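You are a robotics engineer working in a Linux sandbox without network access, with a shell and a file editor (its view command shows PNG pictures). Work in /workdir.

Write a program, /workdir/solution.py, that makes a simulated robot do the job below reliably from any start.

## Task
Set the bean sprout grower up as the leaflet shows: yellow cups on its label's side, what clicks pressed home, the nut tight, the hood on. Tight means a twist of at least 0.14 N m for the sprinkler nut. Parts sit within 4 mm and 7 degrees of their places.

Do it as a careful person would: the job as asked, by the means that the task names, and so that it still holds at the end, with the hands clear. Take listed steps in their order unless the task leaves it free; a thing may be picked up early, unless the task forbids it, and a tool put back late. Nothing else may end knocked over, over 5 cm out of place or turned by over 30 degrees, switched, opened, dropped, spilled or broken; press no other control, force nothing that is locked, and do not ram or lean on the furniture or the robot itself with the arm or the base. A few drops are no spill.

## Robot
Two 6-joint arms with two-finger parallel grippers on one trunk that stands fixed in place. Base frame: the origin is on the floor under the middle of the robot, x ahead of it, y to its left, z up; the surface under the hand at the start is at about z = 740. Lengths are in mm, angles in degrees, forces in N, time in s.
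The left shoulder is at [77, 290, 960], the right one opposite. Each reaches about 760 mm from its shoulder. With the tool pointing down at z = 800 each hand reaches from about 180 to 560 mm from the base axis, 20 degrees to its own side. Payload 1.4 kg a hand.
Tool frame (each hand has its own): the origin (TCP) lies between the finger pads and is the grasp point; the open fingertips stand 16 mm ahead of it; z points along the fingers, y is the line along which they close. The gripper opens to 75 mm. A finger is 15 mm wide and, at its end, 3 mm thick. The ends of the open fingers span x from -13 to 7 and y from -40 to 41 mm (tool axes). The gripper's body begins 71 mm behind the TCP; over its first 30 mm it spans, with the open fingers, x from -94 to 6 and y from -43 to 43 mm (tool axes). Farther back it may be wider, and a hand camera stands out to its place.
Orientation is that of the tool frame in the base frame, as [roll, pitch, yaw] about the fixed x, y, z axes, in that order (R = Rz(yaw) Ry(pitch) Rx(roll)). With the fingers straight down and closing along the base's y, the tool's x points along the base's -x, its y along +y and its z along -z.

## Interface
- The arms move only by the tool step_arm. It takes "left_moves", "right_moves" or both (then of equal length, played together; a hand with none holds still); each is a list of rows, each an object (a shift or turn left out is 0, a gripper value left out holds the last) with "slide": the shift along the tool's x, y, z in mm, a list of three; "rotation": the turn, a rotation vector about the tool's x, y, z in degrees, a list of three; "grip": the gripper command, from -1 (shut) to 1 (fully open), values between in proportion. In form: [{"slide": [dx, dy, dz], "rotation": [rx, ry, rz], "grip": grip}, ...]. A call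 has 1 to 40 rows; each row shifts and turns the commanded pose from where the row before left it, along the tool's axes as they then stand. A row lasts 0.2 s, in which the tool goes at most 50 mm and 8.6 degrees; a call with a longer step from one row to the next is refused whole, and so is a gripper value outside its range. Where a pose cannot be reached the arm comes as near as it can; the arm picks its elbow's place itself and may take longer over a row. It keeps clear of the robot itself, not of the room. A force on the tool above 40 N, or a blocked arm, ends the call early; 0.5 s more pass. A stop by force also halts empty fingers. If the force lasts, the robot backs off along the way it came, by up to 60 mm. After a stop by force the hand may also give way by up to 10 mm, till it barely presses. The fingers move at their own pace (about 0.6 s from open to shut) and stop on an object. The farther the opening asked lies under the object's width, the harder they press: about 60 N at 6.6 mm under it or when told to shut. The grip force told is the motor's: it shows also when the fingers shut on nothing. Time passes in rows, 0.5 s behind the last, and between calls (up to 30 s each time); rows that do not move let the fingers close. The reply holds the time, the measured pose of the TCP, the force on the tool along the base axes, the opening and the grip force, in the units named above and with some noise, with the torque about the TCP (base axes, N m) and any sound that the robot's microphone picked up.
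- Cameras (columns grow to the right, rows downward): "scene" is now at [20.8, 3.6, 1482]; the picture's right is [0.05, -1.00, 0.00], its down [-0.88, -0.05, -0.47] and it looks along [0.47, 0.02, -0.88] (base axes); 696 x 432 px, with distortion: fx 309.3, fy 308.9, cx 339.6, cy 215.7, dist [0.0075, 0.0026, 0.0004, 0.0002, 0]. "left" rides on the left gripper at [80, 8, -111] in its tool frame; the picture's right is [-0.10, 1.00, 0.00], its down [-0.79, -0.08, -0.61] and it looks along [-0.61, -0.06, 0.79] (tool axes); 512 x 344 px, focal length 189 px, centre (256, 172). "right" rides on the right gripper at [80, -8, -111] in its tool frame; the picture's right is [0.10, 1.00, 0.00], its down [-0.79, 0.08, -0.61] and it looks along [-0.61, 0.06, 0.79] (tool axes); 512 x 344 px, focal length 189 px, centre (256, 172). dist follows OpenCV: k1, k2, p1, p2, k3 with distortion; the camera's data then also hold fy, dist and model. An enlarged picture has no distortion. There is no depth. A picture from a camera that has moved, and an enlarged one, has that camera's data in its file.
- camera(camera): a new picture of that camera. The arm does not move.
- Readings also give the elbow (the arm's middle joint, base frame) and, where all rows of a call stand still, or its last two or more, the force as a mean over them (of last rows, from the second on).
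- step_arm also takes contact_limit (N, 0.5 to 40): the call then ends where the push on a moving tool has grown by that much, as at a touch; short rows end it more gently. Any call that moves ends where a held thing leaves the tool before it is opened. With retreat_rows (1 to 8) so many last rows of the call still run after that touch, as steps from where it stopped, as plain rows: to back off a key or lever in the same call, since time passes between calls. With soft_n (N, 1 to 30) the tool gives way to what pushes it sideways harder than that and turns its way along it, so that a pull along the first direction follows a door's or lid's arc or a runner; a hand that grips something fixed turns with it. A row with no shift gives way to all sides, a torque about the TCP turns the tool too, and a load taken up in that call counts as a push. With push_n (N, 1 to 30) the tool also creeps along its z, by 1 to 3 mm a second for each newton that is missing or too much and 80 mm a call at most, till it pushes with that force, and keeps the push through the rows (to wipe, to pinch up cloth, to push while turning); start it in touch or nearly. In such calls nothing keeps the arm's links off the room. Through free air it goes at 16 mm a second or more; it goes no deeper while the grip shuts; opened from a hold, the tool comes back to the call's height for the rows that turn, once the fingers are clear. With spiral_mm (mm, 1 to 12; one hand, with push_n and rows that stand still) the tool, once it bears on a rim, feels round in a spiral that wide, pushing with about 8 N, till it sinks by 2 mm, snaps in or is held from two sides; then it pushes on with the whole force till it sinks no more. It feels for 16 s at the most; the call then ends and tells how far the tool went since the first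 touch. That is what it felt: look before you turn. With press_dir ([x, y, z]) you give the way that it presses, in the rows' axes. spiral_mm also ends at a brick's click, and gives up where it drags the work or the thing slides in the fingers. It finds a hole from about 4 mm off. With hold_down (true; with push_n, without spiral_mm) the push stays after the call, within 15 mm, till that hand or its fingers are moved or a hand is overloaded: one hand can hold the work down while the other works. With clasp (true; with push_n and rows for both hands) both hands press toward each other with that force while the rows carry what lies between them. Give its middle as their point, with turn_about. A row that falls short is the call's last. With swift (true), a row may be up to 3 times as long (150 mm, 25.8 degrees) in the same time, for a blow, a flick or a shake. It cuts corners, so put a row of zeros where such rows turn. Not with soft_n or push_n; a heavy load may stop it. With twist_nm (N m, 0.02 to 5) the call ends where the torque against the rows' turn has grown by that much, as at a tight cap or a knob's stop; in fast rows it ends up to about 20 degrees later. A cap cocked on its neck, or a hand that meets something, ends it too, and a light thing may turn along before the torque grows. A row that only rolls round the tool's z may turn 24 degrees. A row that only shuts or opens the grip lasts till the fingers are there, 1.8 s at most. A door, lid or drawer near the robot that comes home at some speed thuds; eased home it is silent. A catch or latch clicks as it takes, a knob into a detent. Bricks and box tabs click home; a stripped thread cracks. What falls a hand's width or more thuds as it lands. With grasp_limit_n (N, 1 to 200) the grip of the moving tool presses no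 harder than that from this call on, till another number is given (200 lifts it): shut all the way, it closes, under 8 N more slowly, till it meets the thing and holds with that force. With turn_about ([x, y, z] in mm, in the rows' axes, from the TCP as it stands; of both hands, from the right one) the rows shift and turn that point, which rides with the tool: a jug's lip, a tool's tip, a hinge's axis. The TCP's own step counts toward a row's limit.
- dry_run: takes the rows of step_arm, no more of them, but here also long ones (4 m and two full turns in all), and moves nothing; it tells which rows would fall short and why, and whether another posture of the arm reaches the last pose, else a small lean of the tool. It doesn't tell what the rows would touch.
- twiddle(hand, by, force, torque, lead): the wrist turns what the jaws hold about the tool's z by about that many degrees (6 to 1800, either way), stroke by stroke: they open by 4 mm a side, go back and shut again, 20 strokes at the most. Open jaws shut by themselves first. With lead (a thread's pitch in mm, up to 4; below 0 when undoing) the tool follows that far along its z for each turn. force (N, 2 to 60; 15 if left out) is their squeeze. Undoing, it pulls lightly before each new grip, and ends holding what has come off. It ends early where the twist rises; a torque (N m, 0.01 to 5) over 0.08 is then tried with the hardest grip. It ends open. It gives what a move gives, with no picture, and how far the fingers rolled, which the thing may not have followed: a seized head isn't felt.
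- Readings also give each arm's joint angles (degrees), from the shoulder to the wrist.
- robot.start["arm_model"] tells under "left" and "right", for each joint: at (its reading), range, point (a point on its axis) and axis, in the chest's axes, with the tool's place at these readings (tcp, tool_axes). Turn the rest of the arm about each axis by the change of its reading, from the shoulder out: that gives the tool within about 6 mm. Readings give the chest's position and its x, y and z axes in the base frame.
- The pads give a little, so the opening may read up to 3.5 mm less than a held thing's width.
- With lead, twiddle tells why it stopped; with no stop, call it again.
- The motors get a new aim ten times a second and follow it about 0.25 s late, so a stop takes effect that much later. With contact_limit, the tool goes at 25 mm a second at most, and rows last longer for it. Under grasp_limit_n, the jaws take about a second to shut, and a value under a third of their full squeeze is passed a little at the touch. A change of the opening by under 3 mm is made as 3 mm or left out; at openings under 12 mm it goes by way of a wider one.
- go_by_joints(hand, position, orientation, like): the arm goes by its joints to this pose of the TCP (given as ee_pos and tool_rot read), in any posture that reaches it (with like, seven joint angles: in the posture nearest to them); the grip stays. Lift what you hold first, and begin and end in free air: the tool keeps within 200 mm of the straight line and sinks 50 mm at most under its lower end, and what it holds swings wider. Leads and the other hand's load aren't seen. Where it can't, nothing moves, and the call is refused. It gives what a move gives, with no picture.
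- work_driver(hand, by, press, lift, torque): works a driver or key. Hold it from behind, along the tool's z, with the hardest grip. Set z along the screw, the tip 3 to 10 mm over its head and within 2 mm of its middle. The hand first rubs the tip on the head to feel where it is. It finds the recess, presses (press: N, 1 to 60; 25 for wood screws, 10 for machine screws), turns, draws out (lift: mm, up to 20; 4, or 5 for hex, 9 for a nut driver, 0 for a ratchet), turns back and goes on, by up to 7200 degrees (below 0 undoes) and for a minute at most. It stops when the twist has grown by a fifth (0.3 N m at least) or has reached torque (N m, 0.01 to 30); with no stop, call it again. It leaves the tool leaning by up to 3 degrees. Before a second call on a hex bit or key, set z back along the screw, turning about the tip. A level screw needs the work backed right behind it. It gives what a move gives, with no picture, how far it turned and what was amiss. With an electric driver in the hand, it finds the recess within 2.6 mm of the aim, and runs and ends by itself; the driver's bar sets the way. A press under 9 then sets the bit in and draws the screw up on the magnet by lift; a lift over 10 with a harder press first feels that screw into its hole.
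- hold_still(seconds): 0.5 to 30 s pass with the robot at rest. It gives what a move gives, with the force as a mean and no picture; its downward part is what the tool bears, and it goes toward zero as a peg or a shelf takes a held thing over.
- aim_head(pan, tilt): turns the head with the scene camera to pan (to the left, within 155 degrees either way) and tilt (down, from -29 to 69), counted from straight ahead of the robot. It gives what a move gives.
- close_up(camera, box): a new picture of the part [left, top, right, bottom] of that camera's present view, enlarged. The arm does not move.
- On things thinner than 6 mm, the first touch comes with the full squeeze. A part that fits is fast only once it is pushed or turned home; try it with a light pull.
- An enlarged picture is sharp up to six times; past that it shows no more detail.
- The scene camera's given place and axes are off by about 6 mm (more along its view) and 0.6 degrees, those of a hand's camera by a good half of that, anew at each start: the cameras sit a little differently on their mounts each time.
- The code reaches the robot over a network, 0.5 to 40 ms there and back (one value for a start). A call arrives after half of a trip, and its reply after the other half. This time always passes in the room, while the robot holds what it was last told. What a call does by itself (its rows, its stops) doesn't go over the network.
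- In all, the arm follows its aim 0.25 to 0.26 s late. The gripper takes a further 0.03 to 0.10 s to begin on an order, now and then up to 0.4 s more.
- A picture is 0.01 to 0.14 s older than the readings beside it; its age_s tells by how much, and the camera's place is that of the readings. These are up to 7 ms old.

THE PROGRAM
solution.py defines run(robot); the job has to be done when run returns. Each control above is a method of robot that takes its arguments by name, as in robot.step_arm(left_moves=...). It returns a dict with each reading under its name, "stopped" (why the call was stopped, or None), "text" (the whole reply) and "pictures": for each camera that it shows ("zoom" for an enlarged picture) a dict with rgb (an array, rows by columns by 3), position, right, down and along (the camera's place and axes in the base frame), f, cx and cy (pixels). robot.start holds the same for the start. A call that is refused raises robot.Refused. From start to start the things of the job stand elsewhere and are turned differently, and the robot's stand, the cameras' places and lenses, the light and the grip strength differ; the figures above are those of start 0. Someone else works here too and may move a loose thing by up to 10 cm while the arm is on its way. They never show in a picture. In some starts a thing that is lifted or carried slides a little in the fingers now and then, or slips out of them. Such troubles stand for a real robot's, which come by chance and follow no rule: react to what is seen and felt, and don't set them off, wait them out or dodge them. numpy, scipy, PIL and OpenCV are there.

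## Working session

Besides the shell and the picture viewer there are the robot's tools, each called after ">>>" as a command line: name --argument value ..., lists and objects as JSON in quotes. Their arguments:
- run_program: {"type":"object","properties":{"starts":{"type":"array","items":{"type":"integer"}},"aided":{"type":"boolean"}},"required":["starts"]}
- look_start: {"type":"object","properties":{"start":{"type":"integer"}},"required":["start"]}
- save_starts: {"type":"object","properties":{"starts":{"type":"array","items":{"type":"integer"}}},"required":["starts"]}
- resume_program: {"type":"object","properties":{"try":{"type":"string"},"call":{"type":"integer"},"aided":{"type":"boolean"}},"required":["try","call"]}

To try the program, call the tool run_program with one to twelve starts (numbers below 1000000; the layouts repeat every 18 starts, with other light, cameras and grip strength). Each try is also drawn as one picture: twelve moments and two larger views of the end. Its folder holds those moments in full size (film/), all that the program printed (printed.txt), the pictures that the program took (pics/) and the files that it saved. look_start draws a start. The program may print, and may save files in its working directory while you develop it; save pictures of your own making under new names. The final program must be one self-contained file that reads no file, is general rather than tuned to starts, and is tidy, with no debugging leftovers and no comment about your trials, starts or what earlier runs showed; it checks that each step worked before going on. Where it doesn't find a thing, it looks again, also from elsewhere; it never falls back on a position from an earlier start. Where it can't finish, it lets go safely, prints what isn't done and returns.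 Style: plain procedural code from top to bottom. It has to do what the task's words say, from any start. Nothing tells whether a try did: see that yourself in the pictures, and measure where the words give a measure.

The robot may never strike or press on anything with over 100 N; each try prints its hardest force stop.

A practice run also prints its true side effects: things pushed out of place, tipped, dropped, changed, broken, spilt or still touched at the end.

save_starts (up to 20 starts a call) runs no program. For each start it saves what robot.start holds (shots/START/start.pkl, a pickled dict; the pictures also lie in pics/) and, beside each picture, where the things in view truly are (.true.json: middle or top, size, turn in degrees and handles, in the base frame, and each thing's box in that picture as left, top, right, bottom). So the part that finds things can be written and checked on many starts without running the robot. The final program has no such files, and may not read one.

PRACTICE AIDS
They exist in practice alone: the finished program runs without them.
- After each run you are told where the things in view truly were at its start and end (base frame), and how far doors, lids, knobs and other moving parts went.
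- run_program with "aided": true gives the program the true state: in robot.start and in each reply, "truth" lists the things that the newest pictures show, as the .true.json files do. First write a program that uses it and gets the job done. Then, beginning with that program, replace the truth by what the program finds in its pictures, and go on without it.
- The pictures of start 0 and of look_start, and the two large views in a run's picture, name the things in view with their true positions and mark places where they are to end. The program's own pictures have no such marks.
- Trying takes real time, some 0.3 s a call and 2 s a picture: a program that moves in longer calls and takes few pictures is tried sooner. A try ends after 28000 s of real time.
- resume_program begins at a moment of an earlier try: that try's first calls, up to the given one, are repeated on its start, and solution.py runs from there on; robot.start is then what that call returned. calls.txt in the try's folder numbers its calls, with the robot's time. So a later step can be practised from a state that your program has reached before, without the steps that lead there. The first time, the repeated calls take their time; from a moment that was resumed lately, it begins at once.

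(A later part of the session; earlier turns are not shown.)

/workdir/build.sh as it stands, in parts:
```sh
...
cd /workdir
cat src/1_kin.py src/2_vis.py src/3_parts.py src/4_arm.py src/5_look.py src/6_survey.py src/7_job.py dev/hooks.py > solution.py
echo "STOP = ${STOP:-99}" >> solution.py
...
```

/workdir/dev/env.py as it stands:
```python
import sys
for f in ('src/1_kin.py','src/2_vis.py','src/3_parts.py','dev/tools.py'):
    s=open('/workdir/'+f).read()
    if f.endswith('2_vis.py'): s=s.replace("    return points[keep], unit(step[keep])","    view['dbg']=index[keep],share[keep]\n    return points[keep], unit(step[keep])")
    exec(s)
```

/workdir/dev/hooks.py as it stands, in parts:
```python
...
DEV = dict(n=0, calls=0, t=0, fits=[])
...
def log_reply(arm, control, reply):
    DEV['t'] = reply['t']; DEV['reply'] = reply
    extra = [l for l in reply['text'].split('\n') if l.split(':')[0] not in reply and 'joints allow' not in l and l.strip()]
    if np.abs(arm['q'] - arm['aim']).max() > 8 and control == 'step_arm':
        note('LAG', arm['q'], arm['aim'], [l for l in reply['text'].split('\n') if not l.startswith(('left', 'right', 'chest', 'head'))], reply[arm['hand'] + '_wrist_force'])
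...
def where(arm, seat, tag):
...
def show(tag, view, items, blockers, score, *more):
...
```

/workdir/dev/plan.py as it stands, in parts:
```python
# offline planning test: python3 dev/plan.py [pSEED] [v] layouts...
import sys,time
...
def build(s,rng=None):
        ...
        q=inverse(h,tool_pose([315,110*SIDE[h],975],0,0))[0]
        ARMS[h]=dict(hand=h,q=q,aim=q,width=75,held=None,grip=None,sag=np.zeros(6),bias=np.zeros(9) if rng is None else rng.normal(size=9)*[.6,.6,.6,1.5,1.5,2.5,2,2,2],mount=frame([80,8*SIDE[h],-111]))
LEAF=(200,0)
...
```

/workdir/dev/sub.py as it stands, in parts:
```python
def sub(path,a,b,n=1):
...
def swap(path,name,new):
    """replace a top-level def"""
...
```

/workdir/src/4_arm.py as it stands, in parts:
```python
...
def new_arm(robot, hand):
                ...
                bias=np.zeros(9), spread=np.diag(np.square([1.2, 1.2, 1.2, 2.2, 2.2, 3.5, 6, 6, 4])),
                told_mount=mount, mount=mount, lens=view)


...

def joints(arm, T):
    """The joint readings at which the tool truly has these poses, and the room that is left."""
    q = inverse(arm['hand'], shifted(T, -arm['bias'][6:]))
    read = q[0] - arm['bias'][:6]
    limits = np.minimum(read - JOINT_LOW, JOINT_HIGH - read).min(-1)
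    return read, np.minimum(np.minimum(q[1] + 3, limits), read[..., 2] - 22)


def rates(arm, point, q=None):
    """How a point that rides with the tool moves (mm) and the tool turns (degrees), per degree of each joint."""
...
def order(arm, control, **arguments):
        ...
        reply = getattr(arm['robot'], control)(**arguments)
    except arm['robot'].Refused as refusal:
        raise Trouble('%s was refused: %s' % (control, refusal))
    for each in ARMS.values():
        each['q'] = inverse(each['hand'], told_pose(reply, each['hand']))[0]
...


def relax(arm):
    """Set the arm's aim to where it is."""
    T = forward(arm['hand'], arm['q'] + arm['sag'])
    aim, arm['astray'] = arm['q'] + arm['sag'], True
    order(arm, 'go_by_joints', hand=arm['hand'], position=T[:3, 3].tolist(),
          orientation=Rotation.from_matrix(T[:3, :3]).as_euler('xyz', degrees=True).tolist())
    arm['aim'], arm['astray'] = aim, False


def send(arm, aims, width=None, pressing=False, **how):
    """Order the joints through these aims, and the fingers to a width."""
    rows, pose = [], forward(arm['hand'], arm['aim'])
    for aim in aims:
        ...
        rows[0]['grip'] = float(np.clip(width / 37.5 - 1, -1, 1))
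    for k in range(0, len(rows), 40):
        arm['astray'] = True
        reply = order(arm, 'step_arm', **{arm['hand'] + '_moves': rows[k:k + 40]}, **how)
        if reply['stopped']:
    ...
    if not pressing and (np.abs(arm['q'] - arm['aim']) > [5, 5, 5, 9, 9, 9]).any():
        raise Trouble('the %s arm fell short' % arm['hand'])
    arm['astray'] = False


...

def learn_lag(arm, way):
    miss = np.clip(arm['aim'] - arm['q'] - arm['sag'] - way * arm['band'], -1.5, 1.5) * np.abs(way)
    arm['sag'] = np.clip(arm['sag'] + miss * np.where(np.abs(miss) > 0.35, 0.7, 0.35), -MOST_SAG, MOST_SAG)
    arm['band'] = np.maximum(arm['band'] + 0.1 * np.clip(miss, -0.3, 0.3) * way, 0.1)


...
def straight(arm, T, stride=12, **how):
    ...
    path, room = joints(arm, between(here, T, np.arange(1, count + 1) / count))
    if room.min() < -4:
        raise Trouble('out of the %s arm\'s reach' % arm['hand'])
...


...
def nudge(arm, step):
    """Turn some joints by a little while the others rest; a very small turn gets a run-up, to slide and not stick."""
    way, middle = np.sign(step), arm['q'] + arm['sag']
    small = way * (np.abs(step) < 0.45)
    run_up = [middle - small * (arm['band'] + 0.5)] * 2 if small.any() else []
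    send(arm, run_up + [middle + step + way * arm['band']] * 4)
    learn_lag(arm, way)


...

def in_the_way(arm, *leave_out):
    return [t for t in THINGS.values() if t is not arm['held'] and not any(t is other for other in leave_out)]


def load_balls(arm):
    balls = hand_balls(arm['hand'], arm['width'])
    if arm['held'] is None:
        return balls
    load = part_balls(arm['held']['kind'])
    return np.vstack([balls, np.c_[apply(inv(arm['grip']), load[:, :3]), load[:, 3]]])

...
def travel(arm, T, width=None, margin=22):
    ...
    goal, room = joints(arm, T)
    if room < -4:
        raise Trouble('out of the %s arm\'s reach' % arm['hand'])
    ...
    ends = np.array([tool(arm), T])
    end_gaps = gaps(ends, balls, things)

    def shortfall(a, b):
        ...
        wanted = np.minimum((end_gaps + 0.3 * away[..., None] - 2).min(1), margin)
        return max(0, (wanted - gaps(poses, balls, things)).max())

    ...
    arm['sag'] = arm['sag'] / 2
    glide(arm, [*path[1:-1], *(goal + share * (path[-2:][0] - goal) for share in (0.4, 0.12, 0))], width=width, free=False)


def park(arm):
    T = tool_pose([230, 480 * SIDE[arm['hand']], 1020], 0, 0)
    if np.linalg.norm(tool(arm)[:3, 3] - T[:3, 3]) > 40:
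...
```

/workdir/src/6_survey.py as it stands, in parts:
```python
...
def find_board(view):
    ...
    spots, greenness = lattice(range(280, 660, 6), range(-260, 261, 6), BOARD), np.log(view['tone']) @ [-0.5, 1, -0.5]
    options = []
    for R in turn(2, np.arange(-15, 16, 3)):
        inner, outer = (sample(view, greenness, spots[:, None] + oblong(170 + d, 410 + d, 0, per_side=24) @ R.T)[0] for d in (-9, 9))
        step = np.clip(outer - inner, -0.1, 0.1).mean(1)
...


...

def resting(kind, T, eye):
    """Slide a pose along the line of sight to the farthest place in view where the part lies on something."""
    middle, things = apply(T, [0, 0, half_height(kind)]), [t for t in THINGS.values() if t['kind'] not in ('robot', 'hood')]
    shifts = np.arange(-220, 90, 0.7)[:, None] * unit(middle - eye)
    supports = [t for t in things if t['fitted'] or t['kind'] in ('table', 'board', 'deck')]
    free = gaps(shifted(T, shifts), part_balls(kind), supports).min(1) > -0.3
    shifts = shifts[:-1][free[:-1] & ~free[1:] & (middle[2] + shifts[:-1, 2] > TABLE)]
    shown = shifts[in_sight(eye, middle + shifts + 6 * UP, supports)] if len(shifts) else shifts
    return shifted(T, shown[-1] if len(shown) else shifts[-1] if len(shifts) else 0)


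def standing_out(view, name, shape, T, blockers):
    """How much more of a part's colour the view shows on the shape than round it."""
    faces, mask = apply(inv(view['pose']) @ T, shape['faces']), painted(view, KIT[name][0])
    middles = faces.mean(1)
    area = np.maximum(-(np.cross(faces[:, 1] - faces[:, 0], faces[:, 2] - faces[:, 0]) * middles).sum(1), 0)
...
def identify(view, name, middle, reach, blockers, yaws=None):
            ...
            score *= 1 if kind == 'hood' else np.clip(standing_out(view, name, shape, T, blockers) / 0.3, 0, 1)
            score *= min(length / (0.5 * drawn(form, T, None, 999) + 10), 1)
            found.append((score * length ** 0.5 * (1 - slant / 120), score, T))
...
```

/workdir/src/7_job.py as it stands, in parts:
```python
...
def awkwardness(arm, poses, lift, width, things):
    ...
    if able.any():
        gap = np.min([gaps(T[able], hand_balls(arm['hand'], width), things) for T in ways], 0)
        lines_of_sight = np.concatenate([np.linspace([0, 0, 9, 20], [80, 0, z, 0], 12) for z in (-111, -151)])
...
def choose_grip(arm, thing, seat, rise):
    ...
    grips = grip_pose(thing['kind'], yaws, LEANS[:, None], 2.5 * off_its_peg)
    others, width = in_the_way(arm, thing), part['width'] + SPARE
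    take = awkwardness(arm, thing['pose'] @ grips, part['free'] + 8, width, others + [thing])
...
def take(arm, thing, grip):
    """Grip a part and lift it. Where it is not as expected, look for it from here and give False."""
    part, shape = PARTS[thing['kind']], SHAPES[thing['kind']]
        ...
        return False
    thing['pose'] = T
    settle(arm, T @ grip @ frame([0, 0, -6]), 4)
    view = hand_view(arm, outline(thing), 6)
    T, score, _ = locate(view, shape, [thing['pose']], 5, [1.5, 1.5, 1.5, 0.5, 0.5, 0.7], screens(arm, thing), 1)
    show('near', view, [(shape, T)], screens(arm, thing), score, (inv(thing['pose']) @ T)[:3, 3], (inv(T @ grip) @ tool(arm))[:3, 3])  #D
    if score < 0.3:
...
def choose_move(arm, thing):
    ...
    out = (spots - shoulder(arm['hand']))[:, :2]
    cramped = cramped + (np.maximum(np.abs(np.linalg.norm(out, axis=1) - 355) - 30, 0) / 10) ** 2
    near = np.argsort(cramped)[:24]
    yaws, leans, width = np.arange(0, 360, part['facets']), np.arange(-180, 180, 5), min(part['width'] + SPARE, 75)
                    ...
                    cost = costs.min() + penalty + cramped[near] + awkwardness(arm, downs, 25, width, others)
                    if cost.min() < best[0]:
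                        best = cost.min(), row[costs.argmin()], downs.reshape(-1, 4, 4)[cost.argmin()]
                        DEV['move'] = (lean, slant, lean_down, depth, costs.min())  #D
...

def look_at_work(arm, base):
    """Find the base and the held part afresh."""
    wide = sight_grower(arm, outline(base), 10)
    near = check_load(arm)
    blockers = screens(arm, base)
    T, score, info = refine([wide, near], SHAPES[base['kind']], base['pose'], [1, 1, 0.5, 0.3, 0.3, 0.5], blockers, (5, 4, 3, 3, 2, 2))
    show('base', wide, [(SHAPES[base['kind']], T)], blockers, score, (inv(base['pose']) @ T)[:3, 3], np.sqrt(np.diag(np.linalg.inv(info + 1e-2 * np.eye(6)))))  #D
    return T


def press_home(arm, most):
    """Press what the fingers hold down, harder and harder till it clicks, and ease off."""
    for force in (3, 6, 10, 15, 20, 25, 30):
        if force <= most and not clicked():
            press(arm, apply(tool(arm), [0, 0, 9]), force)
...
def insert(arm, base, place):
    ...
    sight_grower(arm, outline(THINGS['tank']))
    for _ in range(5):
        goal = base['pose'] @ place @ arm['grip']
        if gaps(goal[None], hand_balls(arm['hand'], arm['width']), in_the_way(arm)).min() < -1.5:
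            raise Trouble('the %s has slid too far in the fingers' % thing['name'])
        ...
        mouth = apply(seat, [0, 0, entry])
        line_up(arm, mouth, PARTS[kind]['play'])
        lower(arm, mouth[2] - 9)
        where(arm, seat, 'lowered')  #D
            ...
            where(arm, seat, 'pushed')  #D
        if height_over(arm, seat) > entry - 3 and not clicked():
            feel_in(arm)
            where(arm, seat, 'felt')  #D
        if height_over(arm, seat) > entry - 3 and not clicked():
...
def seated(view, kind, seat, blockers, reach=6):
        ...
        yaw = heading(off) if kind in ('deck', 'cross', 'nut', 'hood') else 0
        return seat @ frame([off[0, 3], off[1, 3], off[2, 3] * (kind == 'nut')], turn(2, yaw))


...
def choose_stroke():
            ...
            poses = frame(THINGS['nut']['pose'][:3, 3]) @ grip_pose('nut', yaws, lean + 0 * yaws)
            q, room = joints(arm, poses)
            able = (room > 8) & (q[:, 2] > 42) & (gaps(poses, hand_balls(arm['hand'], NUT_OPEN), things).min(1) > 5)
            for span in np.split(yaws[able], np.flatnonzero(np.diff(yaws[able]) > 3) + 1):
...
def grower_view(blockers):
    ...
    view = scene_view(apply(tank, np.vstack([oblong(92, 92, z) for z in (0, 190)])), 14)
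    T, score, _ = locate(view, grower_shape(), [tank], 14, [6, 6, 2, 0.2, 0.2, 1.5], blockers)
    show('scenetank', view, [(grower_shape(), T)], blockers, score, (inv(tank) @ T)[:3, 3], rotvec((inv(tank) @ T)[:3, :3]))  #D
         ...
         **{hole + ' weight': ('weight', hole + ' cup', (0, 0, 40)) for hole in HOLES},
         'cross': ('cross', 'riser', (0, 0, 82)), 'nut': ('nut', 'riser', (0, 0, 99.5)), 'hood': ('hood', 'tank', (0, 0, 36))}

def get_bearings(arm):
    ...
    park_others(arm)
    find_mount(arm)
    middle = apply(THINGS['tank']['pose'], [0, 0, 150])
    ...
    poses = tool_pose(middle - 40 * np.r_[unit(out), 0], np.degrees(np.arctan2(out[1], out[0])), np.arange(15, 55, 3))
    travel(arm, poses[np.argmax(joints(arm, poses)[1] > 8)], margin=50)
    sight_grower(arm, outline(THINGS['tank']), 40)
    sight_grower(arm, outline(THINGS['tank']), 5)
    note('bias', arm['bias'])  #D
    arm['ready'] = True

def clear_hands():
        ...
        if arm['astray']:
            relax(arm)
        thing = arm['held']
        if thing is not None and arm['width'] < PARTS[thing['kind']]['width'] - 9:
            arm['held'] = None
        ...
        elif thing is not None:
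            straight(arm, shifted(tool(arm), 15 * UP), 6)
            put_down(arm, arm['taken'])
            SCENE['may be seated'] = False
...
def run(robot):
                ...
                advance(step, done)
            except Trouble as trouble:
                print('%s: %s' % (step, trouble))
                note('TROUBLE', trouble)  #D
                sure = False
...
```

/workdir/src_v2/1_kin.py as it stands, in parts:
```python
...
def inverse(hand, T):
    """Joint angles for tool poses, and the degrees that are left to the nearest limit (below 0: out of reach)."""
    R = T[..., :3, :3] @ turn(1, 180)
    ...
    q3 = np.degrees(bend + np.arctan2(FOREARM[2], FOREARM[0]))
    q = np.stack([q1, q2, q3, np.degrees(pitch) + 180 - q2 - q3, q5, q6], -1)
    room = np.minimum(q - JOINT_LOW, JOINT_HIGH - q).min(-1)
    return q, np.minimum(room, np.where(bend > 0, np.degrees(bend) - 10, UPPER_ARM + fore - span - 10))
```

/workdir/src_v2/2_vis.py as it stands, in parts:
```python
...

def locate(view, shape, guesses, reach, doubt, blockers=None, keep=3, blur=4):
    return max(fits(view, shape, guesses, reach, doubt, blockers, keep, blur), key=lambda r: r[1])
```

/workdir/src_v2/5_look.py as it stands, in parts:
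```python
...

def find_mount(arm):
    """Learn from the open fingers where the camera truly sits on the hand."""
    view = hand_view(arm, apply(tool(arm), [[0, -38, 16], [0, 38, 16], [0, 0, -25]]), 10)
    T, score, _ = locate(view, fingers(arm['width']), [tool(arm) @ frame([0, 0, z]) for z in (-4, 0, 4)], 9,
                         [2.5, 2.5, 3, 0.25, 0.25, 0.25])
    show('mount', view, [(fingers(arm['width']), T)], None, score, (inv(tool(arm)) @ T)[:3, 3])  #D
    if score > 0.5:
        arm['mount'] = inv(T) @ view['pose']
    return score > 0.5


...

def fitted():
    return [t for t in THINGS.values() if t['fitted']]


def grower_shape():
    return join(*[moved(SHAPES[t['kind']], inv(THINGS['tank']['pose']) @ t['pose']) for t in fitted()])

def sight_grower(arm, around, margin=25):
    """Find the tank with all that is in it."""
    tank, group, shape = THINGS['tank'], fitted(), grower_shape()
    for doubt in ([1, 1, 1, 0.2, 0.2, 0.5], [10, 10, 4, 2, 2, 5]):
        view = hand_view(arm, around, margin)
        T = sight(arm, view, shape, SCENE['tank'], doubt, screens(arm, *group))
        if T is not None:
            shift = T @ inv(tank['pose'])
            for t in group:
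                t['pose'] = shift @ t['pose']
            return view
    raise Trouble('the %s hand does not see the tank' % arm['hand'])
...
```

View /tmp/a.png

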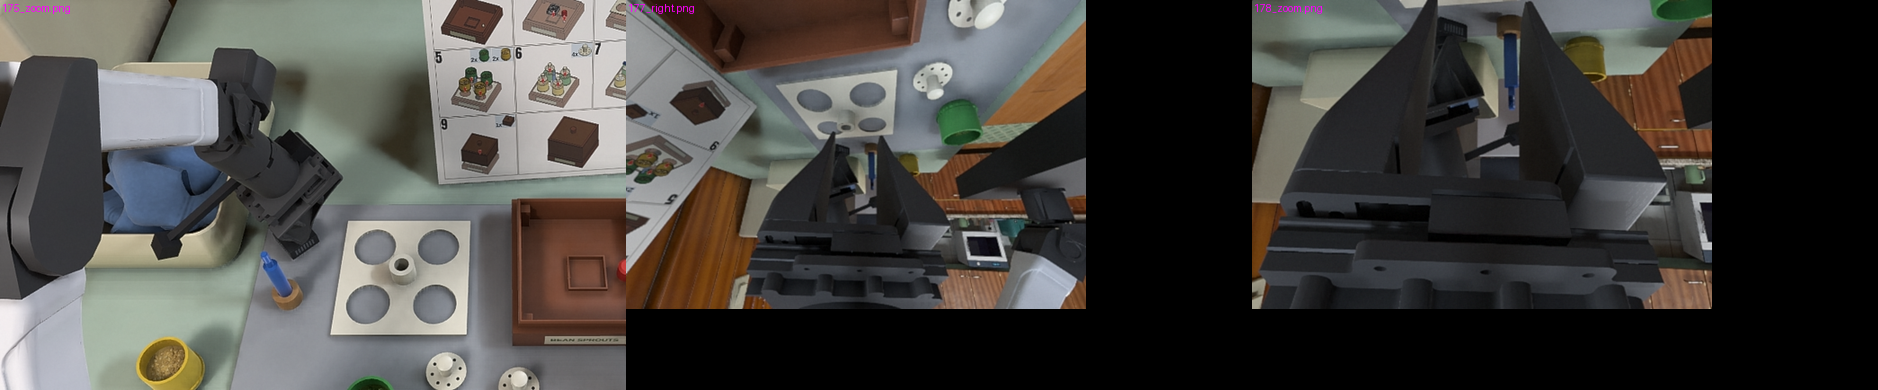

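```bash
cd /workdir && for r in runs/029* runs/037*; do awk -v r=$r '/=====/{s=$NF} / near /{n=1;m=""} n&&/\] miss/{m=m substr($0,index($0,"miss")+4)} n&&/width/{n=0; c[s]++; if(s=="pump"|| (s=="nut"&&c[s]<2) ||s=="cap"||s=="cross") print substr(r,6),s,m,$NF}' $r/trace.txt; done | sed -E 's/ +/ /g; s/\[ /[/g; s/(\.[0-9])[0-9]/\1/g' | sort -k2,2 -s | cut -c1-130
```

```text
029_start16 cap [-1.6 -0.0 -0.5] [-3.4 -0.4 -0.3] [-2.4 -0.3 -0.4] [-2.3 0.1 -0.0] 18.9
029_start2 cap [-1.6 1.2 0.0] [-0.9 -0.2 0.0] 18.6
029_start2 cap [0.1 -0.1 0.3] 19.1
029_start4 cap [1.6 0.8 -0.6] [-1.3 -0.4 -0.0] 18.6
029_start7 cap [0.8 2.2 -5.4] [0.2 1.0 -6.9] [-0.7 -1.4 -0.3] 18.9
037_start0 cap [0.3 -0.7 0.0] 18.8
037_start16 cap [-1.7 -0.8 0.7] [-0.4 0.4 0.2] 18.9
037_start16 cap [-1.3 -1.0 0.2] 18.5
037_start2 cap [1. -0.1 0.1] 18.7
037_start2 cap [0. -0.5 -0.0] 18.7
037_start4 cap [0.6 -0.6 1.2] 18.8
037_start6 cap [-0.9 -0.3 -1.9] [1.2 0.3 0.7] 19.2
037_start9 cap [-1.1 -1.7 2.2] [0.7 0.1 1.1] 18.6
037_start9 cap [0.6 1.1 -0.3] 18.6
029_start16 cross [-1.1 1.3 -0.4] 10.7
029_start4 cross [2.3 1.4 4.2 ] [0.6 -1.9 0.3] [2.7 1.8 0.3] [-0.3 -2.9 0.1 ] 10.9
029_start4 cross [-1.2 -0.5 0.1] 10.9
029_start4 cross [0.0 -1.3 0.3] 11.0
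029_start4 cross [-0.9 -1.4 -0.5] 10.9
029_start4 cross [-1.5 -1.2 -0.4] [-0.9 0.2 0.4] 10.9
029_start4 cross [-1.7 -0.6 -1.3] [-1. 0.0 -0.4] 10.9
029_start4 cross [1.2 0.1 -0.1] 10.9
029_start4 cross [-0.9 0.5 -1.1 ] 10.9
029_start4 cross [-1.6 -0.5 0.3] [1.3 0.6 0.7] 10.9
029_start7 cross [-0.3 1.0 -0.5] 10.9
037_start0 cross [-1.2 0.1 0.8] 10.9
037_start9 cross [3.3 -2.8 2.8] [-3.1 0.3 -0.4] [2.3 -3.0 2.4 ] [0.9 -1.4 -0.5] 11.0
029_start16 nut [-3.2 -0.0 -1.2] [-1.4 1.5 -0.7] [-1.8 0.3 -0.6 ] [-2. -0.3 -0.8] 28.9
029_start7 nut [-1.0 1.5 -0.2] [1.7 -3.8 -1.7] [1.7 -2.3 -1.6] [-1.2 1.9 -1.5] 27.0
037_start0 nut [-0.2 1.8 0.9] [0.5 -1.9 0.3] [0.7 0.7 0.2] 27.2
037_start9 nut [-0.9 -0.9 0.8] 27.0
029_start16 pump [0.7 2.3 -0.7] [-0.0 2.1 0.6] [-0.8 2.3 -0.4] [-0.5 2.1 -0.8] 23.7
029_start2 pump [0.9 1.6 0.6] [-1.4 -2.8 -0.9] [0.4 1.5 0.7] [-0.9 -2.6 -2.1] 25.0
029_start4 pump [0.3 2.1 -1.8] [-2.3 2.8 -0.6] [-0.4 1.2 -0.9] 25.0
029_start7 pump [-2.5 2.8 -3.2] [-2.4 2.7 -3.1] [-2.1 2.8 -2.9] [-1.9 3.0 -2.4] 23.6
037_start0 pump [1.2 0.4 0.2] 24.9
037_start16 pump [-0.3 0.9 -0.0] 24.8
037_start16 pump [-4.6 1.5 -2.0] [0.0 0.2 0.3] 24.8
037_start2 pump [0.9 2.1 0.3] [-2.1 -6.5 -3.7] [1.0 1.1 0.0] 25.0
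037_start4 pump [1.4 -0.3 0.1] 25.0
037_start6 pump [-3.2 -2.9 -2.7] [-5.7 -6.2 0.2] [-3.6 -0.5 -3.4] [-3.4 -0.6 -2.9] 23.6
037_start9 pump [2.4 0.6 -5.5] [-2.2 0.7 -4.0] [-1.8 1.0 -3.7] [-2.1 0.6 -3.5] 24.9
037_start9 pump [-1.0 1.1 -5.1] [-2.0 1.4 -4.1] [-1.5 1.6 -3.8] [-2.0 1.2 -3.6] 24.9
```

```bash
cd /workdir && for r in runs/029* runs/037*; do echo $r $(grep " mount " $r/trace.txt | cut -d' ' -f5- | sed -E 's/ +/ /g'); done; cat > /tmp/t6.py <<'E'
exec(open('/workdir/dev/env.py').read())
ims=[]
for run,n in (('runs/037_start9',79),('runs/037_start9',81)):
    e=loadfits(run)[n]; a=e['arms']['left']; v=fitview(e)
    ims.append(overlay(v,[(fingers(a['width']),a['tool']),(SHAPES['pump'],e['T'])] if n==79 else [(fingers(a['width']),a['tool'])],2,0.5))
sheet(ims,'/tmp/a.png',2)
E
python3 /tmp/t6.py
```

```text
runs/029_start16 0.91 [-1.6 5.73 2.37] 0.89 [-2.01 -1.16 4.97]
runs/029_start2 0.94 [1.23 1.69 1.27] 0.93 [-0.42 0.16 2.67]
runs/029_start4 0.90 [-0.84 1.29 6.14] 0.87 [0.97 4.04 0.67]
runs/029_start7 0.58 [ 0.23 -4.07 -3.56] 0.87 [ 2.88 -0.1 2.57]
runs/037_start0 0.93 [ 1.11 1.14 -3.51] 0.91 [2.52 2.84 2.62]
runs/037_start16 0.91 [-1.6 5.73 2.39] 0.91 [-2.02 -1.16 4.98]
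runs/037_start2 0.95 [1.23 1.69 1.27] 0.94 [-0.42 0.16 2.67]
runs/037_start4 0.90 [-0.83 1.28 6.09] 0.87 [0.97 4.04 0.67]
runs/037_start6 0.92 [ 0.7 3.52 -1.36] 0.89 [1.6 0.44 2.54]
runs/037_start9 0.60 [ 1.84 -7.04 0.37] 0.89 [ 5.03 0.97 -4.1 ]
```

View /tmp/a.png

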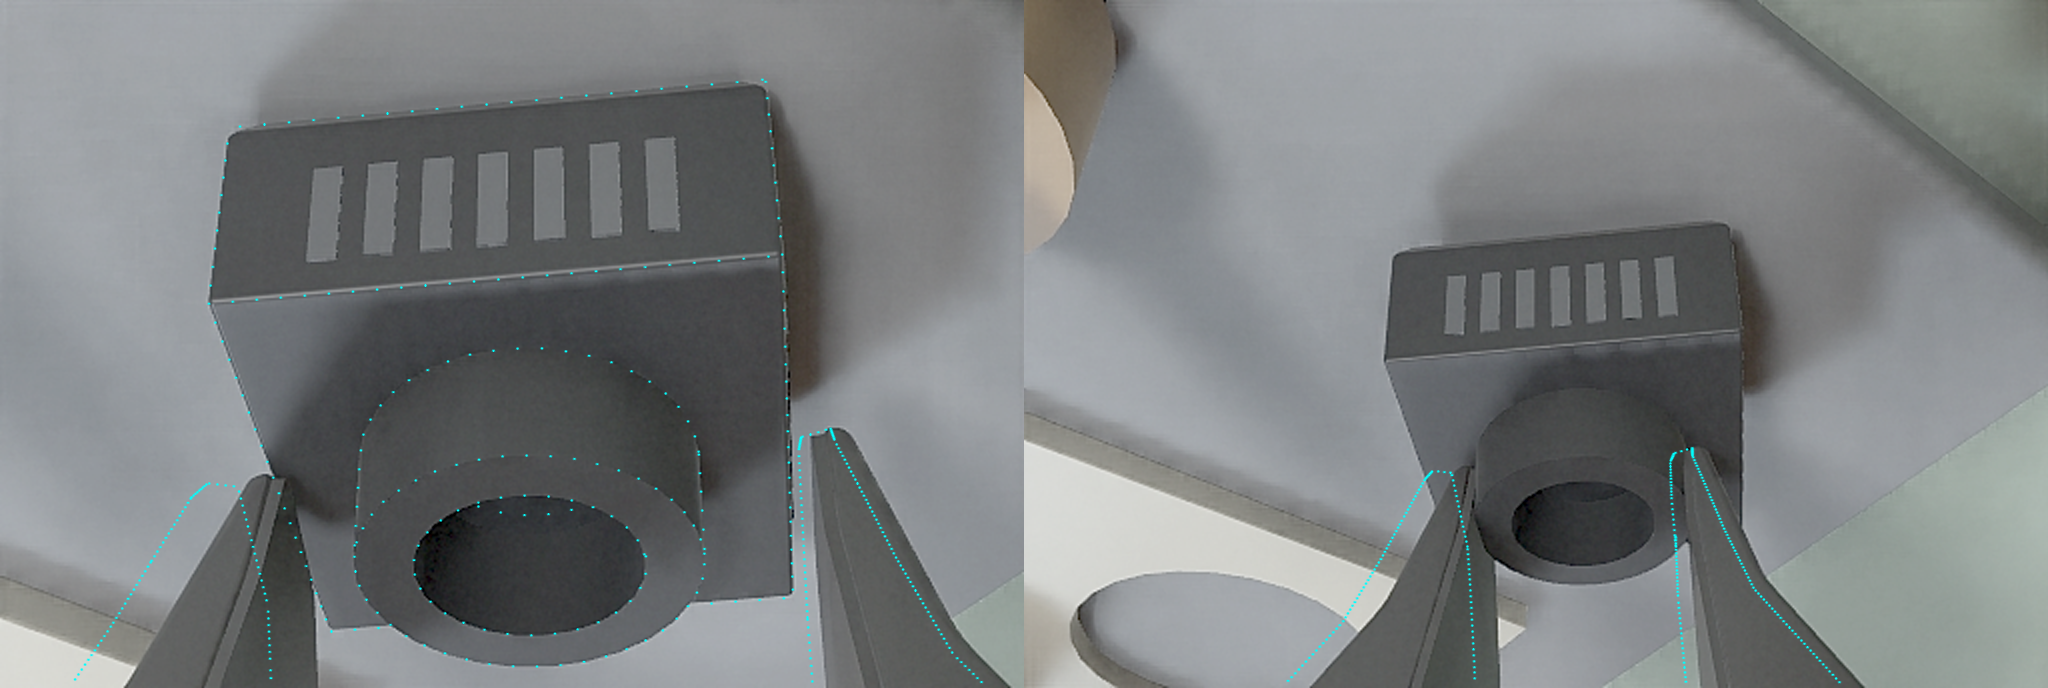

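```bash
cd /workdir && cat > /tmp/t7.py <<'E'
exec(open('/workdir/dev/env.py').read())
import time
for run in sorted(glob.glob('runs/037*'))+['runs/029_start7']:
    F=loadfits(run)
    for e,h in zip([e for e in F.values() if e['tag']=='mount'],('left','right')):
        v=fitview(e); a=e['arms'][h]; t=time.time(); ray=unit(apply(inv(a['tool']),v['pose'][:3,3]))
        R=fits(v,fingers(a['width']),[a['tool']@frame(d*ray) for d in range(-12,13,3)],12,[3,3,3,0.25,0.25,0.25],None,9)
        R.sort(key=lambda r:-r[1])
        print(run[5:],h,'was %.2f'%e['score'],['%.2f'%r[1] for r in R],(inv(a['tool'])@R[0][0])[:3,3],rotvec((inv(a['tool'])@R[0][0])[:3,:3]),'%.1fs'%(time.time()-t))
E
python3 /tmp/t7.py | tr -d "',"
```

```text
037_start0 left was 0.93 [0.93 0.61 0.58 0.51 0.51 0.49 0.46 0.40 0.38] [ 1.11  1.14 -3.51] [ 0.05  0.05 -0.04] 0.4s
037_start0 right was 0.91 [0.91 0.91 0.64 0.63 0.61 0.58 0.57 0.55 0.40] [2.52 2.84 2.62] [-0.19  0.05  0.13] 0.4s
037_start16 left was 0.91 [0.91 0.91 0.91 0.87 0.85 0.82 0.81 0.49 0.41] [-1.6   5.73  2.37] [ 0.16  0.05 -0.15] 0.3s
037_start16 right was 0.91 [0.91 0.90 0.60 0.60 0.59 0.55 0.55 0.53 0.52] [-2.02 -1.16  4.97] [-0.12  0.06  0.1 ] 0.3s
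037_start2 left was 0.95 [0.95 0.95 0.94 0.61 0.57 0.53 0.52 0.52 0.45] [1.23 1.69 1.26] [ 0.05  0.06 -0.03] 0.3s
037_start2 right was 0.94 [0.94 0.94 0.94 0.56 0.55 0.54 0.53 0.49 0.46] [-0.42  0.16  2.67] [-0.33  0.02  0.26] 0.3s
037_start4 left was 0.90 [0.90 0.90 0.90 0.63 0.63 0.57 0.55 0.51 0.34] [-0.83  1.28  6.08] [ 0.27  0.05 -0.24] 0.4s
037_start4 right was 0.87 [0.87 0.87 0.87 0.68 0.66 0.66 0.56 0.55 0.52] [0.98 4.04 0.65] [-0.09  0.08  0.08] 0.4s
037_start6 left was 0.92 [0.92 0.92 0.70 0.53 0.53 0.49 0.48 0.43 0.39] [ 0.69  3.52 -1.36] [-0.06  0.02  0.04] 0.4s
037_start6 right was 0.89 [0.89 0.89 0.61 0.60 0.57 0.53 0.52 0.51 0.42] [1.6  0.44 2.54] [-0.17  0.06  0.1 ] 0.3s
037_start9 left was 0.60 [0.83 0.83 0.83 0.61 0.60 0.60 0.59 0.59 0.59] [-2.75 -5.58  8.9 ] [ 0.1   0.08 -0.08] 0.4s
037_start9 right was 0.89 [0.89 0.89 0.89 0.60 0.56 0.52 0.49 0.42 0.39] [ 5.03  0.97 -4.12] [-0.06  0.06  0.06] 0.4s
029_start7 left was 0.58 [0.91 0.91 0.91 0.91 0.58 0.58 0.57 0.52 0.52] [-5.28 -2.12  6.13] [ 0.1   0.04 -0.08] 0.3s
029_start7 right was 0.87 [0.87 0.87 0.54 0.53 0.53 0.51 0.48 0.43 0.43] [ 2.88 -0.1   2.57] [-0.31  0.01  0.26] 0.3s
```

```bash
cd /workdir && python3 - <<'E'
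import sys; sys.path.insert(0,'dev')
from sub import *
K='src/1_kin.py'; V='src/2_vis.py'; A='src/4_arm.py'; L='src/5_look.py'; S='src/6_survey.py'; J='src/7_job.py'
# --- reach
sub(K,'"""Joint angles for tool poses, and the degrees that are left to the nearest limit (below 0: out of reach)."""','"""Joint angles for tool poses, and how much farther the arm could stretch (below 0: out of reach)."""')
sub(K,"""    q = np.stack([q1, q2, q3, np.degrees(pitch) + 180 - q2 - q3, q5, q6], -1)
    room = np.minimum(q - JOINT_LOW, JOINT_HIGH - q).min(-1)
    return q, np.minimum(room, np.where(bend > 0, np.degrees(bend) - 10, UPPER_ARM + fore - span - 10))
""","""    return np.stack([q1, q2, q3, np.degrees(pitch) + 180 - q2 - q3, q5, q6], -1), UPPER_ARM + fore - span
""")
swap(A,'joints','''
def joints(arm, T):
    """The joint readings that bring the tool to these poses or next to them, and the room that is left
    (degrees to a joint's limit; 2 mm of stretch count as one)."""
    q, stretch = inverse(arm['hand'], shifted(T, -arm['bias'][6:]))
    q = q - arm['bias'][:6]
    room = np.minimum(np.minimum(q - JOINT_LOW, JOINT_HIGH - q).min(-1), stretch / 2 - 4)
    return np.clip(q + np.maximum(24 - q[..., 2:3], 0) * [0, -0.5, 1, -0.5, 0, 0], JOINT_LOW, JOINT_HIGH), room
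''')
sub(A,"if room.min() < -4:","if room.min() < -10:")
sub(A,"if room < -4:","if room < -10:")
sub(J,"able = (room > 8) & (q[:, 2] > 42) &","able = (joints(arm, poses)[1] > 5) &")
sub(J,"            q, room = joints(arm, poses)\n            able","            able")
sub(J,"""    thing['pose'] = T
    settle(arm, T @ grip @ frame([0, 0, -6]), 4)
""","""    thing['pose'] = T
    if joints(arm, T @ grip)[1] < 0 or clearance(arm, (T @ grip)[None], hand_balls(arm['hand'], width), [])[0, -1] < -2:
        return False
    settle(arm, T @ grip @ frame([0, 0, -6]), 4)
""")
sub(J,'"""Grip a part and lift it. Where it is not as expected, look for it from here and give False."""','"""Grip a part and lift it. Gives False where it is not as expected, so that a new plan is needed."""')
# --- the robot's body
swap(A,'relax','''
def relax(arm):
    """Set the arm's aim to where it is. Close to its own body the robot refuses that, and the arm stays astray."""
    arm['aim'] = arm['q'] + arm['sag']
    T = forward(arm['hand'], arm['aim'])
    try:
        order(arm, 'go_by_joints', hand=arm['hand'], position=T[:3, 3].tolist(),
              orientation=Rotation.from_matrix(T[:3, :3]).as_euler('xyz', degrees=True).tolist())
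        arm['astray'] = False
    except Trouble:
        arm['astray'] = True
''')
sub(A,"""    for k in range(0, len(rows), 40):
        arm['astray'] = True
        reply""","""    # the robot's guard cuts short, without a word, an order that comes too near its body
    arm['astray'] |= gaps(forward(arm['hand'], aims), hand_balls(arm['hand'], arm['width']), named('robot')).min() < 4
    for k in range(0, len(rows), 40):
        reply""")
sub(A,"""        raise Trouble('the %s arm fell short' % arm['hand'])
    arm['astray'] = False
""","""        relax(arm)
        raise Trouble('the %s arm fell short' % arm['hand'])
""")
sub(A,"""    except arm['robot'].Refused as refusal:
        raise""","""    except arm['robot'].Refused as refusal:
        arm['astray'] = True
        raise""")
sub(A,"""    except Trouble:
        arm['astray'] = True
""","""    except Trouble as trouble:
        print('The %s arm stays astray: %s' % (arm['hand'], trouble))
""")
sub(A,"""def learn_lag(arm, way):
    miss = np.clip(arm['aim'] - arm['q'] - arm['sag'] - way * arm['band'], -1.5, 1.5) * np.abs(way)
""","""def learn_lag(arm, way):
    miss = np.clip(arm['aim'] - arm['q'] - arm['sag'] - way * arm['band'], -1.5, 1.5) * np.abs(way) * (not arm['astray'])
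""")
swap(A,'in_the_way','''
def in_the_way(arm, *leave_out):
    return [t for t in THINGS.values() if t['kind'] != 'robot' and not any(t is other for other in (arm['held'], *leave_out))]


def clearance(arm, poses, balls, things):
    """For each pose the gaps to the things and, last, to the robot's body as its guard reckons it from the readings."""
    as_read = forward(arm['hand'], joints(arm, poses)[0])
    return np.c_[gaps(poses, balls, things), gaps(as_read, balls, named('robot')) - 6]
''')
sub(A,"end_gaps = gaps(ends, balls, things)","end_gaps = clearance(arm, ends, balls, things)")
sub(A,"(wanted - gaps(poses, balls, things))","(wanted - clearance(arm, poses, balls, things))")
sub(A,"""width=width, free=False)

""","""width=width, free=False)
    if arm['astray']:
        relax(arm)

""")
sub(J,"gap = np.min([gaps(T[able], hand_balls","gap = np.min([clearance(arm, T[able], hand_balls")
sub(A,"""    way, middle = np.sign(step), arm['q'] + arm['sag']
""","""    way, before, middle = np.sign(step), arm['q'], arm['q'] + arm['sag']
""")
sub(A,"""    send(arm, run_up + [middle + step + way * arm['band']] * 4)
    learn_lag(arm, way)
""","""    send(arm, run_up + [middle + step + way * arm['band']] * 4)
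    learn_lag(arm, np.where(way != 0, way, np.sign(arm['q'] - before) * (np.abs(arm['q'] - before) > 0.3)))
""")
# --- fitting
swap(V,'locate','''
def locate(view, shape, guesses, reach, doubt, blockers=None, keep=3, blur=4):
    """The best of these fits and of the one from the first guess as it stands."""
    unmoved = refine([view], shape, guesses[0], doubt, blockers, (8, 6, 4, 3, 3, 2, 2), count=250)
    return max(fits(view, shape, guesses, reach, doubt, blockers, keep, blur) + [unmoved], key=lambda r: r[1])
''')
swap(L,'find_mount','''
def find_mount(arm):
    """Learn from the open fingers where the camera truly sits on the hand."""
    view = hand_view(arm, apply(tool(arm), [[0, -38, 16], [0, 38, 16], [0, 0, -25]]), 10)
    guesses = [tool(arm) @ frame(depth * unit(arm['mount'][:3, 3])) for depth in range(-16, 17, 2)]
    T, score, _ = locate(view, fingers(arm['width']), guesses, 13, [3, 3, 3, 0.25, 0.25, 0.25], keep=len(guesses))
    show('mount', view, [(fingers(arm['width']), T)], None, score, (inv(tool(arm)) @ T)[:3, 3])  #D
    if score > arm['mount score']:
        arm['mount'], arm['mount score'] = inv(T) @ view['pose'], score
''')
sub(A,"told_mount=mount, mount=mount, lens=view)","told_mount=mount, mount=mount, mount_score=0.5, lens=view)")
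sub(L,"'mount score'","'mount_score'",0)
sub(J,"""margin=50)
    sight_grower(arm, outline(THINGS['tank']), 40)
""","""margin=50)
    if arm['mount_score'] < 0.85:
        find_mount(arm)
    sight_grower(arm, outline(THINGS['tank']), 40)
""")
swap(L,'grower_shape','''
def shape_of(group):
    """Things as one shape, in the frame of the first."""
    return join(*[moved(SHAPES[t['kind']], inv(group[0]['pose']) @ t['pose']) for t in group])


def move_along(group, T):
    """Give the first of some things a new pose; the others go with it."""
    shift = T @ inv(group[0]['pose'])
    for thing in group:
        thing['pose'] = shift @ thing['pose']
''')
swap(L,'fitted','''
def fitted():
    """The tank, and then all that sits in it."""
    return sorted((t for t in THINGS.values() if t['fitted']), key=lambda t: t['kind'] != 'tank')
''')
swap(L,'sight_grower','''
def sight_grower(arm, around, margin=25):
    """Find the tank with all that is in it."""
    for doubt in ([1, 1, 1, 0.2, 0.2, 0.5], [10, 10, 4, 2, 2, 5]):
        view = hand_view(arm, around, margin)
        T = sight(arm, view, shape_of(fitted()), SCENE['tank'], doubt, screens(arm, *fitted()))
        if T is not None:
            move_along(fitted(), T)
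            return view
    raise Trouble('the %s hand does not see the tank' % arm['hand'])
''')
sub(J,"grower_shape()","shape_of(fitted())",0)
swap(J,'look_at_work','''
def look_at_work(arm, base):
    """Find the base and the held part afresh. The deck is found together with the riser that stands in it."""
    group = [base] + [t for t in fitted() if (base['kind'], t['kind']) == ('deck', 'riser')]
    wide, near = sight_grower(arm, outline(base), 10), check_load(arm)
    shape, blockers, doubt = shape_of(group), screens(arm, *group), [1, 1, 0.5, 0.3, 0.3, 0.5]
    T = locate(wide, shape, [base['pose']], 3, doubt, blockers, 1, 3)[0]
    T, score, info = refine([wide, near], shape, T, doubt, blockers, (4, 3, 3, 2, 2))
    show('base', wide, [(shape, T)], blockers, score, (inv(base['pose']) @ T)[:3, 3], rotvec((inv(base['pose']) @ T)[:3, :3]), np.sqrt(np.diag(np.linalg.inv(info + 1e-2 * np.eye(6)))))  #D
    if base['kind'] in ('deck', 'cross') and score > 0.45:
        off = inv(base['pose']) @ T
        move_along(group, base['pose'] @ levelled(off, 0))
    return T
''')
sub(J,"'cross': ('cross', 'riser', (0, 0, 82)), 'nut': ('nut', 'riser', (0, 0, 99.5))","'cross': ('cross', 'deck', (0, 0, 68)), 'nut': ('nut', 'cross', (0, 0, 17.5))")
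sub(J,"""        return seat @ frame([off[0, 3], off[1, 3], off[2, 3] * (kind == 'nut')], turn(2, yaw))
""","""        return seat @ frame(off[:3, 3] * [kind != 'riser', kind != 'riser', kind == 'nut'], turn(2, yaw))
""")
sub(J,"""    for _ in range(5):
        goal = base['pose'] @ place @ arm['grip']
""","""    for farther in (0, 0, -1.2, 1.2, -2.4, 2.4):        # along the camera's view, where it judges least well
        goal = base['pose'] @ place @ arm['grip']
""")
sub(J,"""        line_up(arm, mouth, PARTS[kind]['play'])
""","""        line_up(arm, mouth + farther * unit((mouth - (tool(arm) @ arm['mount'])[:3, 3]) * [1, 1, 0]), PARTS[kind]['play'])
""")
sub(J,"""        if height_over(arm, seat) > entry - 3 and not clicked():
            feel_in(arm)
""","""        if height_over(arm, seat) > entry - 3 and not clicked() and kind != 'nut':
            feel_in(arm)
""")
# --- restaging
sub(J,"(np.maximum(np.abs(np.linalg.norm(out, axis=1) - 355) - 30, 0) / 10) ** 2","(np.maximum(np.abs(np.linalg.norm(out, axis=1) - 330) - 50, 0) / 10) ** 2")
sub(J,"near = np.argsort(cramped)[:24]","near = np.argsort(cramped)[:36]")
sub(J,"""                    if cost.min() < best[0]:
""","""                    if abs(slant) > 45:     # the grip that will stand it up has to be possible there, too
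                        next_grip = tool_pose([0, 0, part['width'] / 2 + 3], 0, -30 if slant > 0 else 40) @ frame([0, 0, -12])
                        cost += awkwardness(arm, frame(spots[near], turn(2, headings)) @ next_grip, 25, width, others)
                    if cost.min() < best[0]:
""")
# --- survey
sub(S,"score *= min(length / (0.5 * drawn(form, T, None, 999) + 10), 1)","score *= min(length / (0.65 * drawn(form, T, None, 999) + 10), 1)")
swap(S,'resting','''
def resting(kind, T, eye):
    """Slide a pose to where the part lies on something: seen from afar, along the line of sight to the
    farthest such place in view; seen from close by, straight up or down."""
    middle, things = apply(T, [0, 0, half_height(kind)]), [t for t in THINGS.values() if t['kind'] not in ('robot', 'hood')]
    far = np.linalg.norm(middle - eye) > 500
    shifts = np.arange(-220, 90, 0.7)[:, None] * unit(middle - eye) if far else np.arange(-40, 25, 0.5)[:, None] * -UP
    supports = [t for t in things if t['fitted'] or t['kind'] in ('table', 'board', 'deck')]
    free = gaps(shifted(T, shifts), part_balls(kind), supports).min(1) > -0.3
    shifts = shifts[:-1][free[:-1] & ~free[1:] & (middle[2] + shifts[:-1, 2] > TABLE)]
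    if len(shifts) == 0:
        return shifted(T, 999 * UP)
    shown = shifts[in_sight(eye, middle + shifts + 6 * UP, supports)]
    return shifted(T, shown[-1] if len(shown) else shifts[-1])
''')
sub(S,"""    options = []
    for arm in ARMS.values():
        points = lattice(range(270""","""    hints = [point for name in missing() for rank, point in patches(SCENE['lens'], name) if rank < 2.5]
    spots, worth, options = np.vstack([spots, *hints]), np.r_[worth, [40] * len(hints)], []
    for arm in ARMS.values():
        points = lattice(range(270""")
sub(J,"""            straight(arm, shifted(tool(arm), 15 * UP), 6)
            put_down""","""            straight(arm, shifted(tool(arm), 15 * UP), 6, free=False)
            put_down""")
# dev time limit
sub('dev/hooks.py',"    DEV['t'] = reply['t']; DEV['reply'] = reply\n","    DEV['t'] = reply['t']; DEV['reply'] = reply\n    if reply['t'] > LIMIT: raise TimeUp()\n")
open('dev/hooks.py','a').write('''
LIMIT = 1650
class TimeUp(Exception): pass
_run = run
def run(robot):
    try: _run(robot)
    except TimeUp: print('dev time limit')
''')
sub('dev/plan.py',"held=None,grip=None,","held=None,grip=None,astray=False,")
E
./build.sh && (python3 dev/plan.py p1 0 2 3 6 9 15 16 17 > /tmp/p1.txt 2>&1 & python3 dev/plan.py p3 1 4 6 10 15 16 17 13 > /tmp/p2.txt 2>&1; wait; cat /tmp/p1.txt /tmp/p2.txt)
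```

```text
0 stroke left lean 30 len 132 q3min 46
2 RESTAGE cap->[ 387. -478.] t0; RESTAGE weight->[332. 271.] t0; stroke left lean 20 len 162 q3min 67
     travel right [ 240.5 -485.7  798.1] len 724 lack 13.1
3 RESTAGE cap->[ 242. -513.] t0; RESTAGE weight->[ 240. -483.] t0; stroke right lean 20 len 162 q3min 56
6 stroke left lean 50 len 99 q3min 44
9 RESTAGE cap->[ 240. -570.] t100; RESTAGE cap->[ 327. -570.] t0; stroke right lean 20 len 162 q3min 79
15 RESTAGE cap->[ 240. -510.] t100; RESTAGE cap->[ 240. -513.] t0; stroke right lean 35 len 123 q3min 47
16 pump cost 428; stroke left lean 35 len 126 q3min 47
17 stroke left lean 35 len 123 q3min 48
1 stroke left lean 20 len 162 q3min 56
4 stroke left lean 20 len 162 q3min 80
6 stroke right lean 50 len 102 q3min 46
10 stroke left lean 45 len 120 q3min 45
15 RESTAGE cap->[ 270. -510.] t100; RESTAGE cap->[ 273. -510.] t0; stroke right lean 35 len 123 q3min 48
16 pump cost 430; stroke left lean 35 len 123 q3min 47
17 stroke left lean 35 len 129 q3min 44
13 stroke left lean 20 len 162 q3min 56
```

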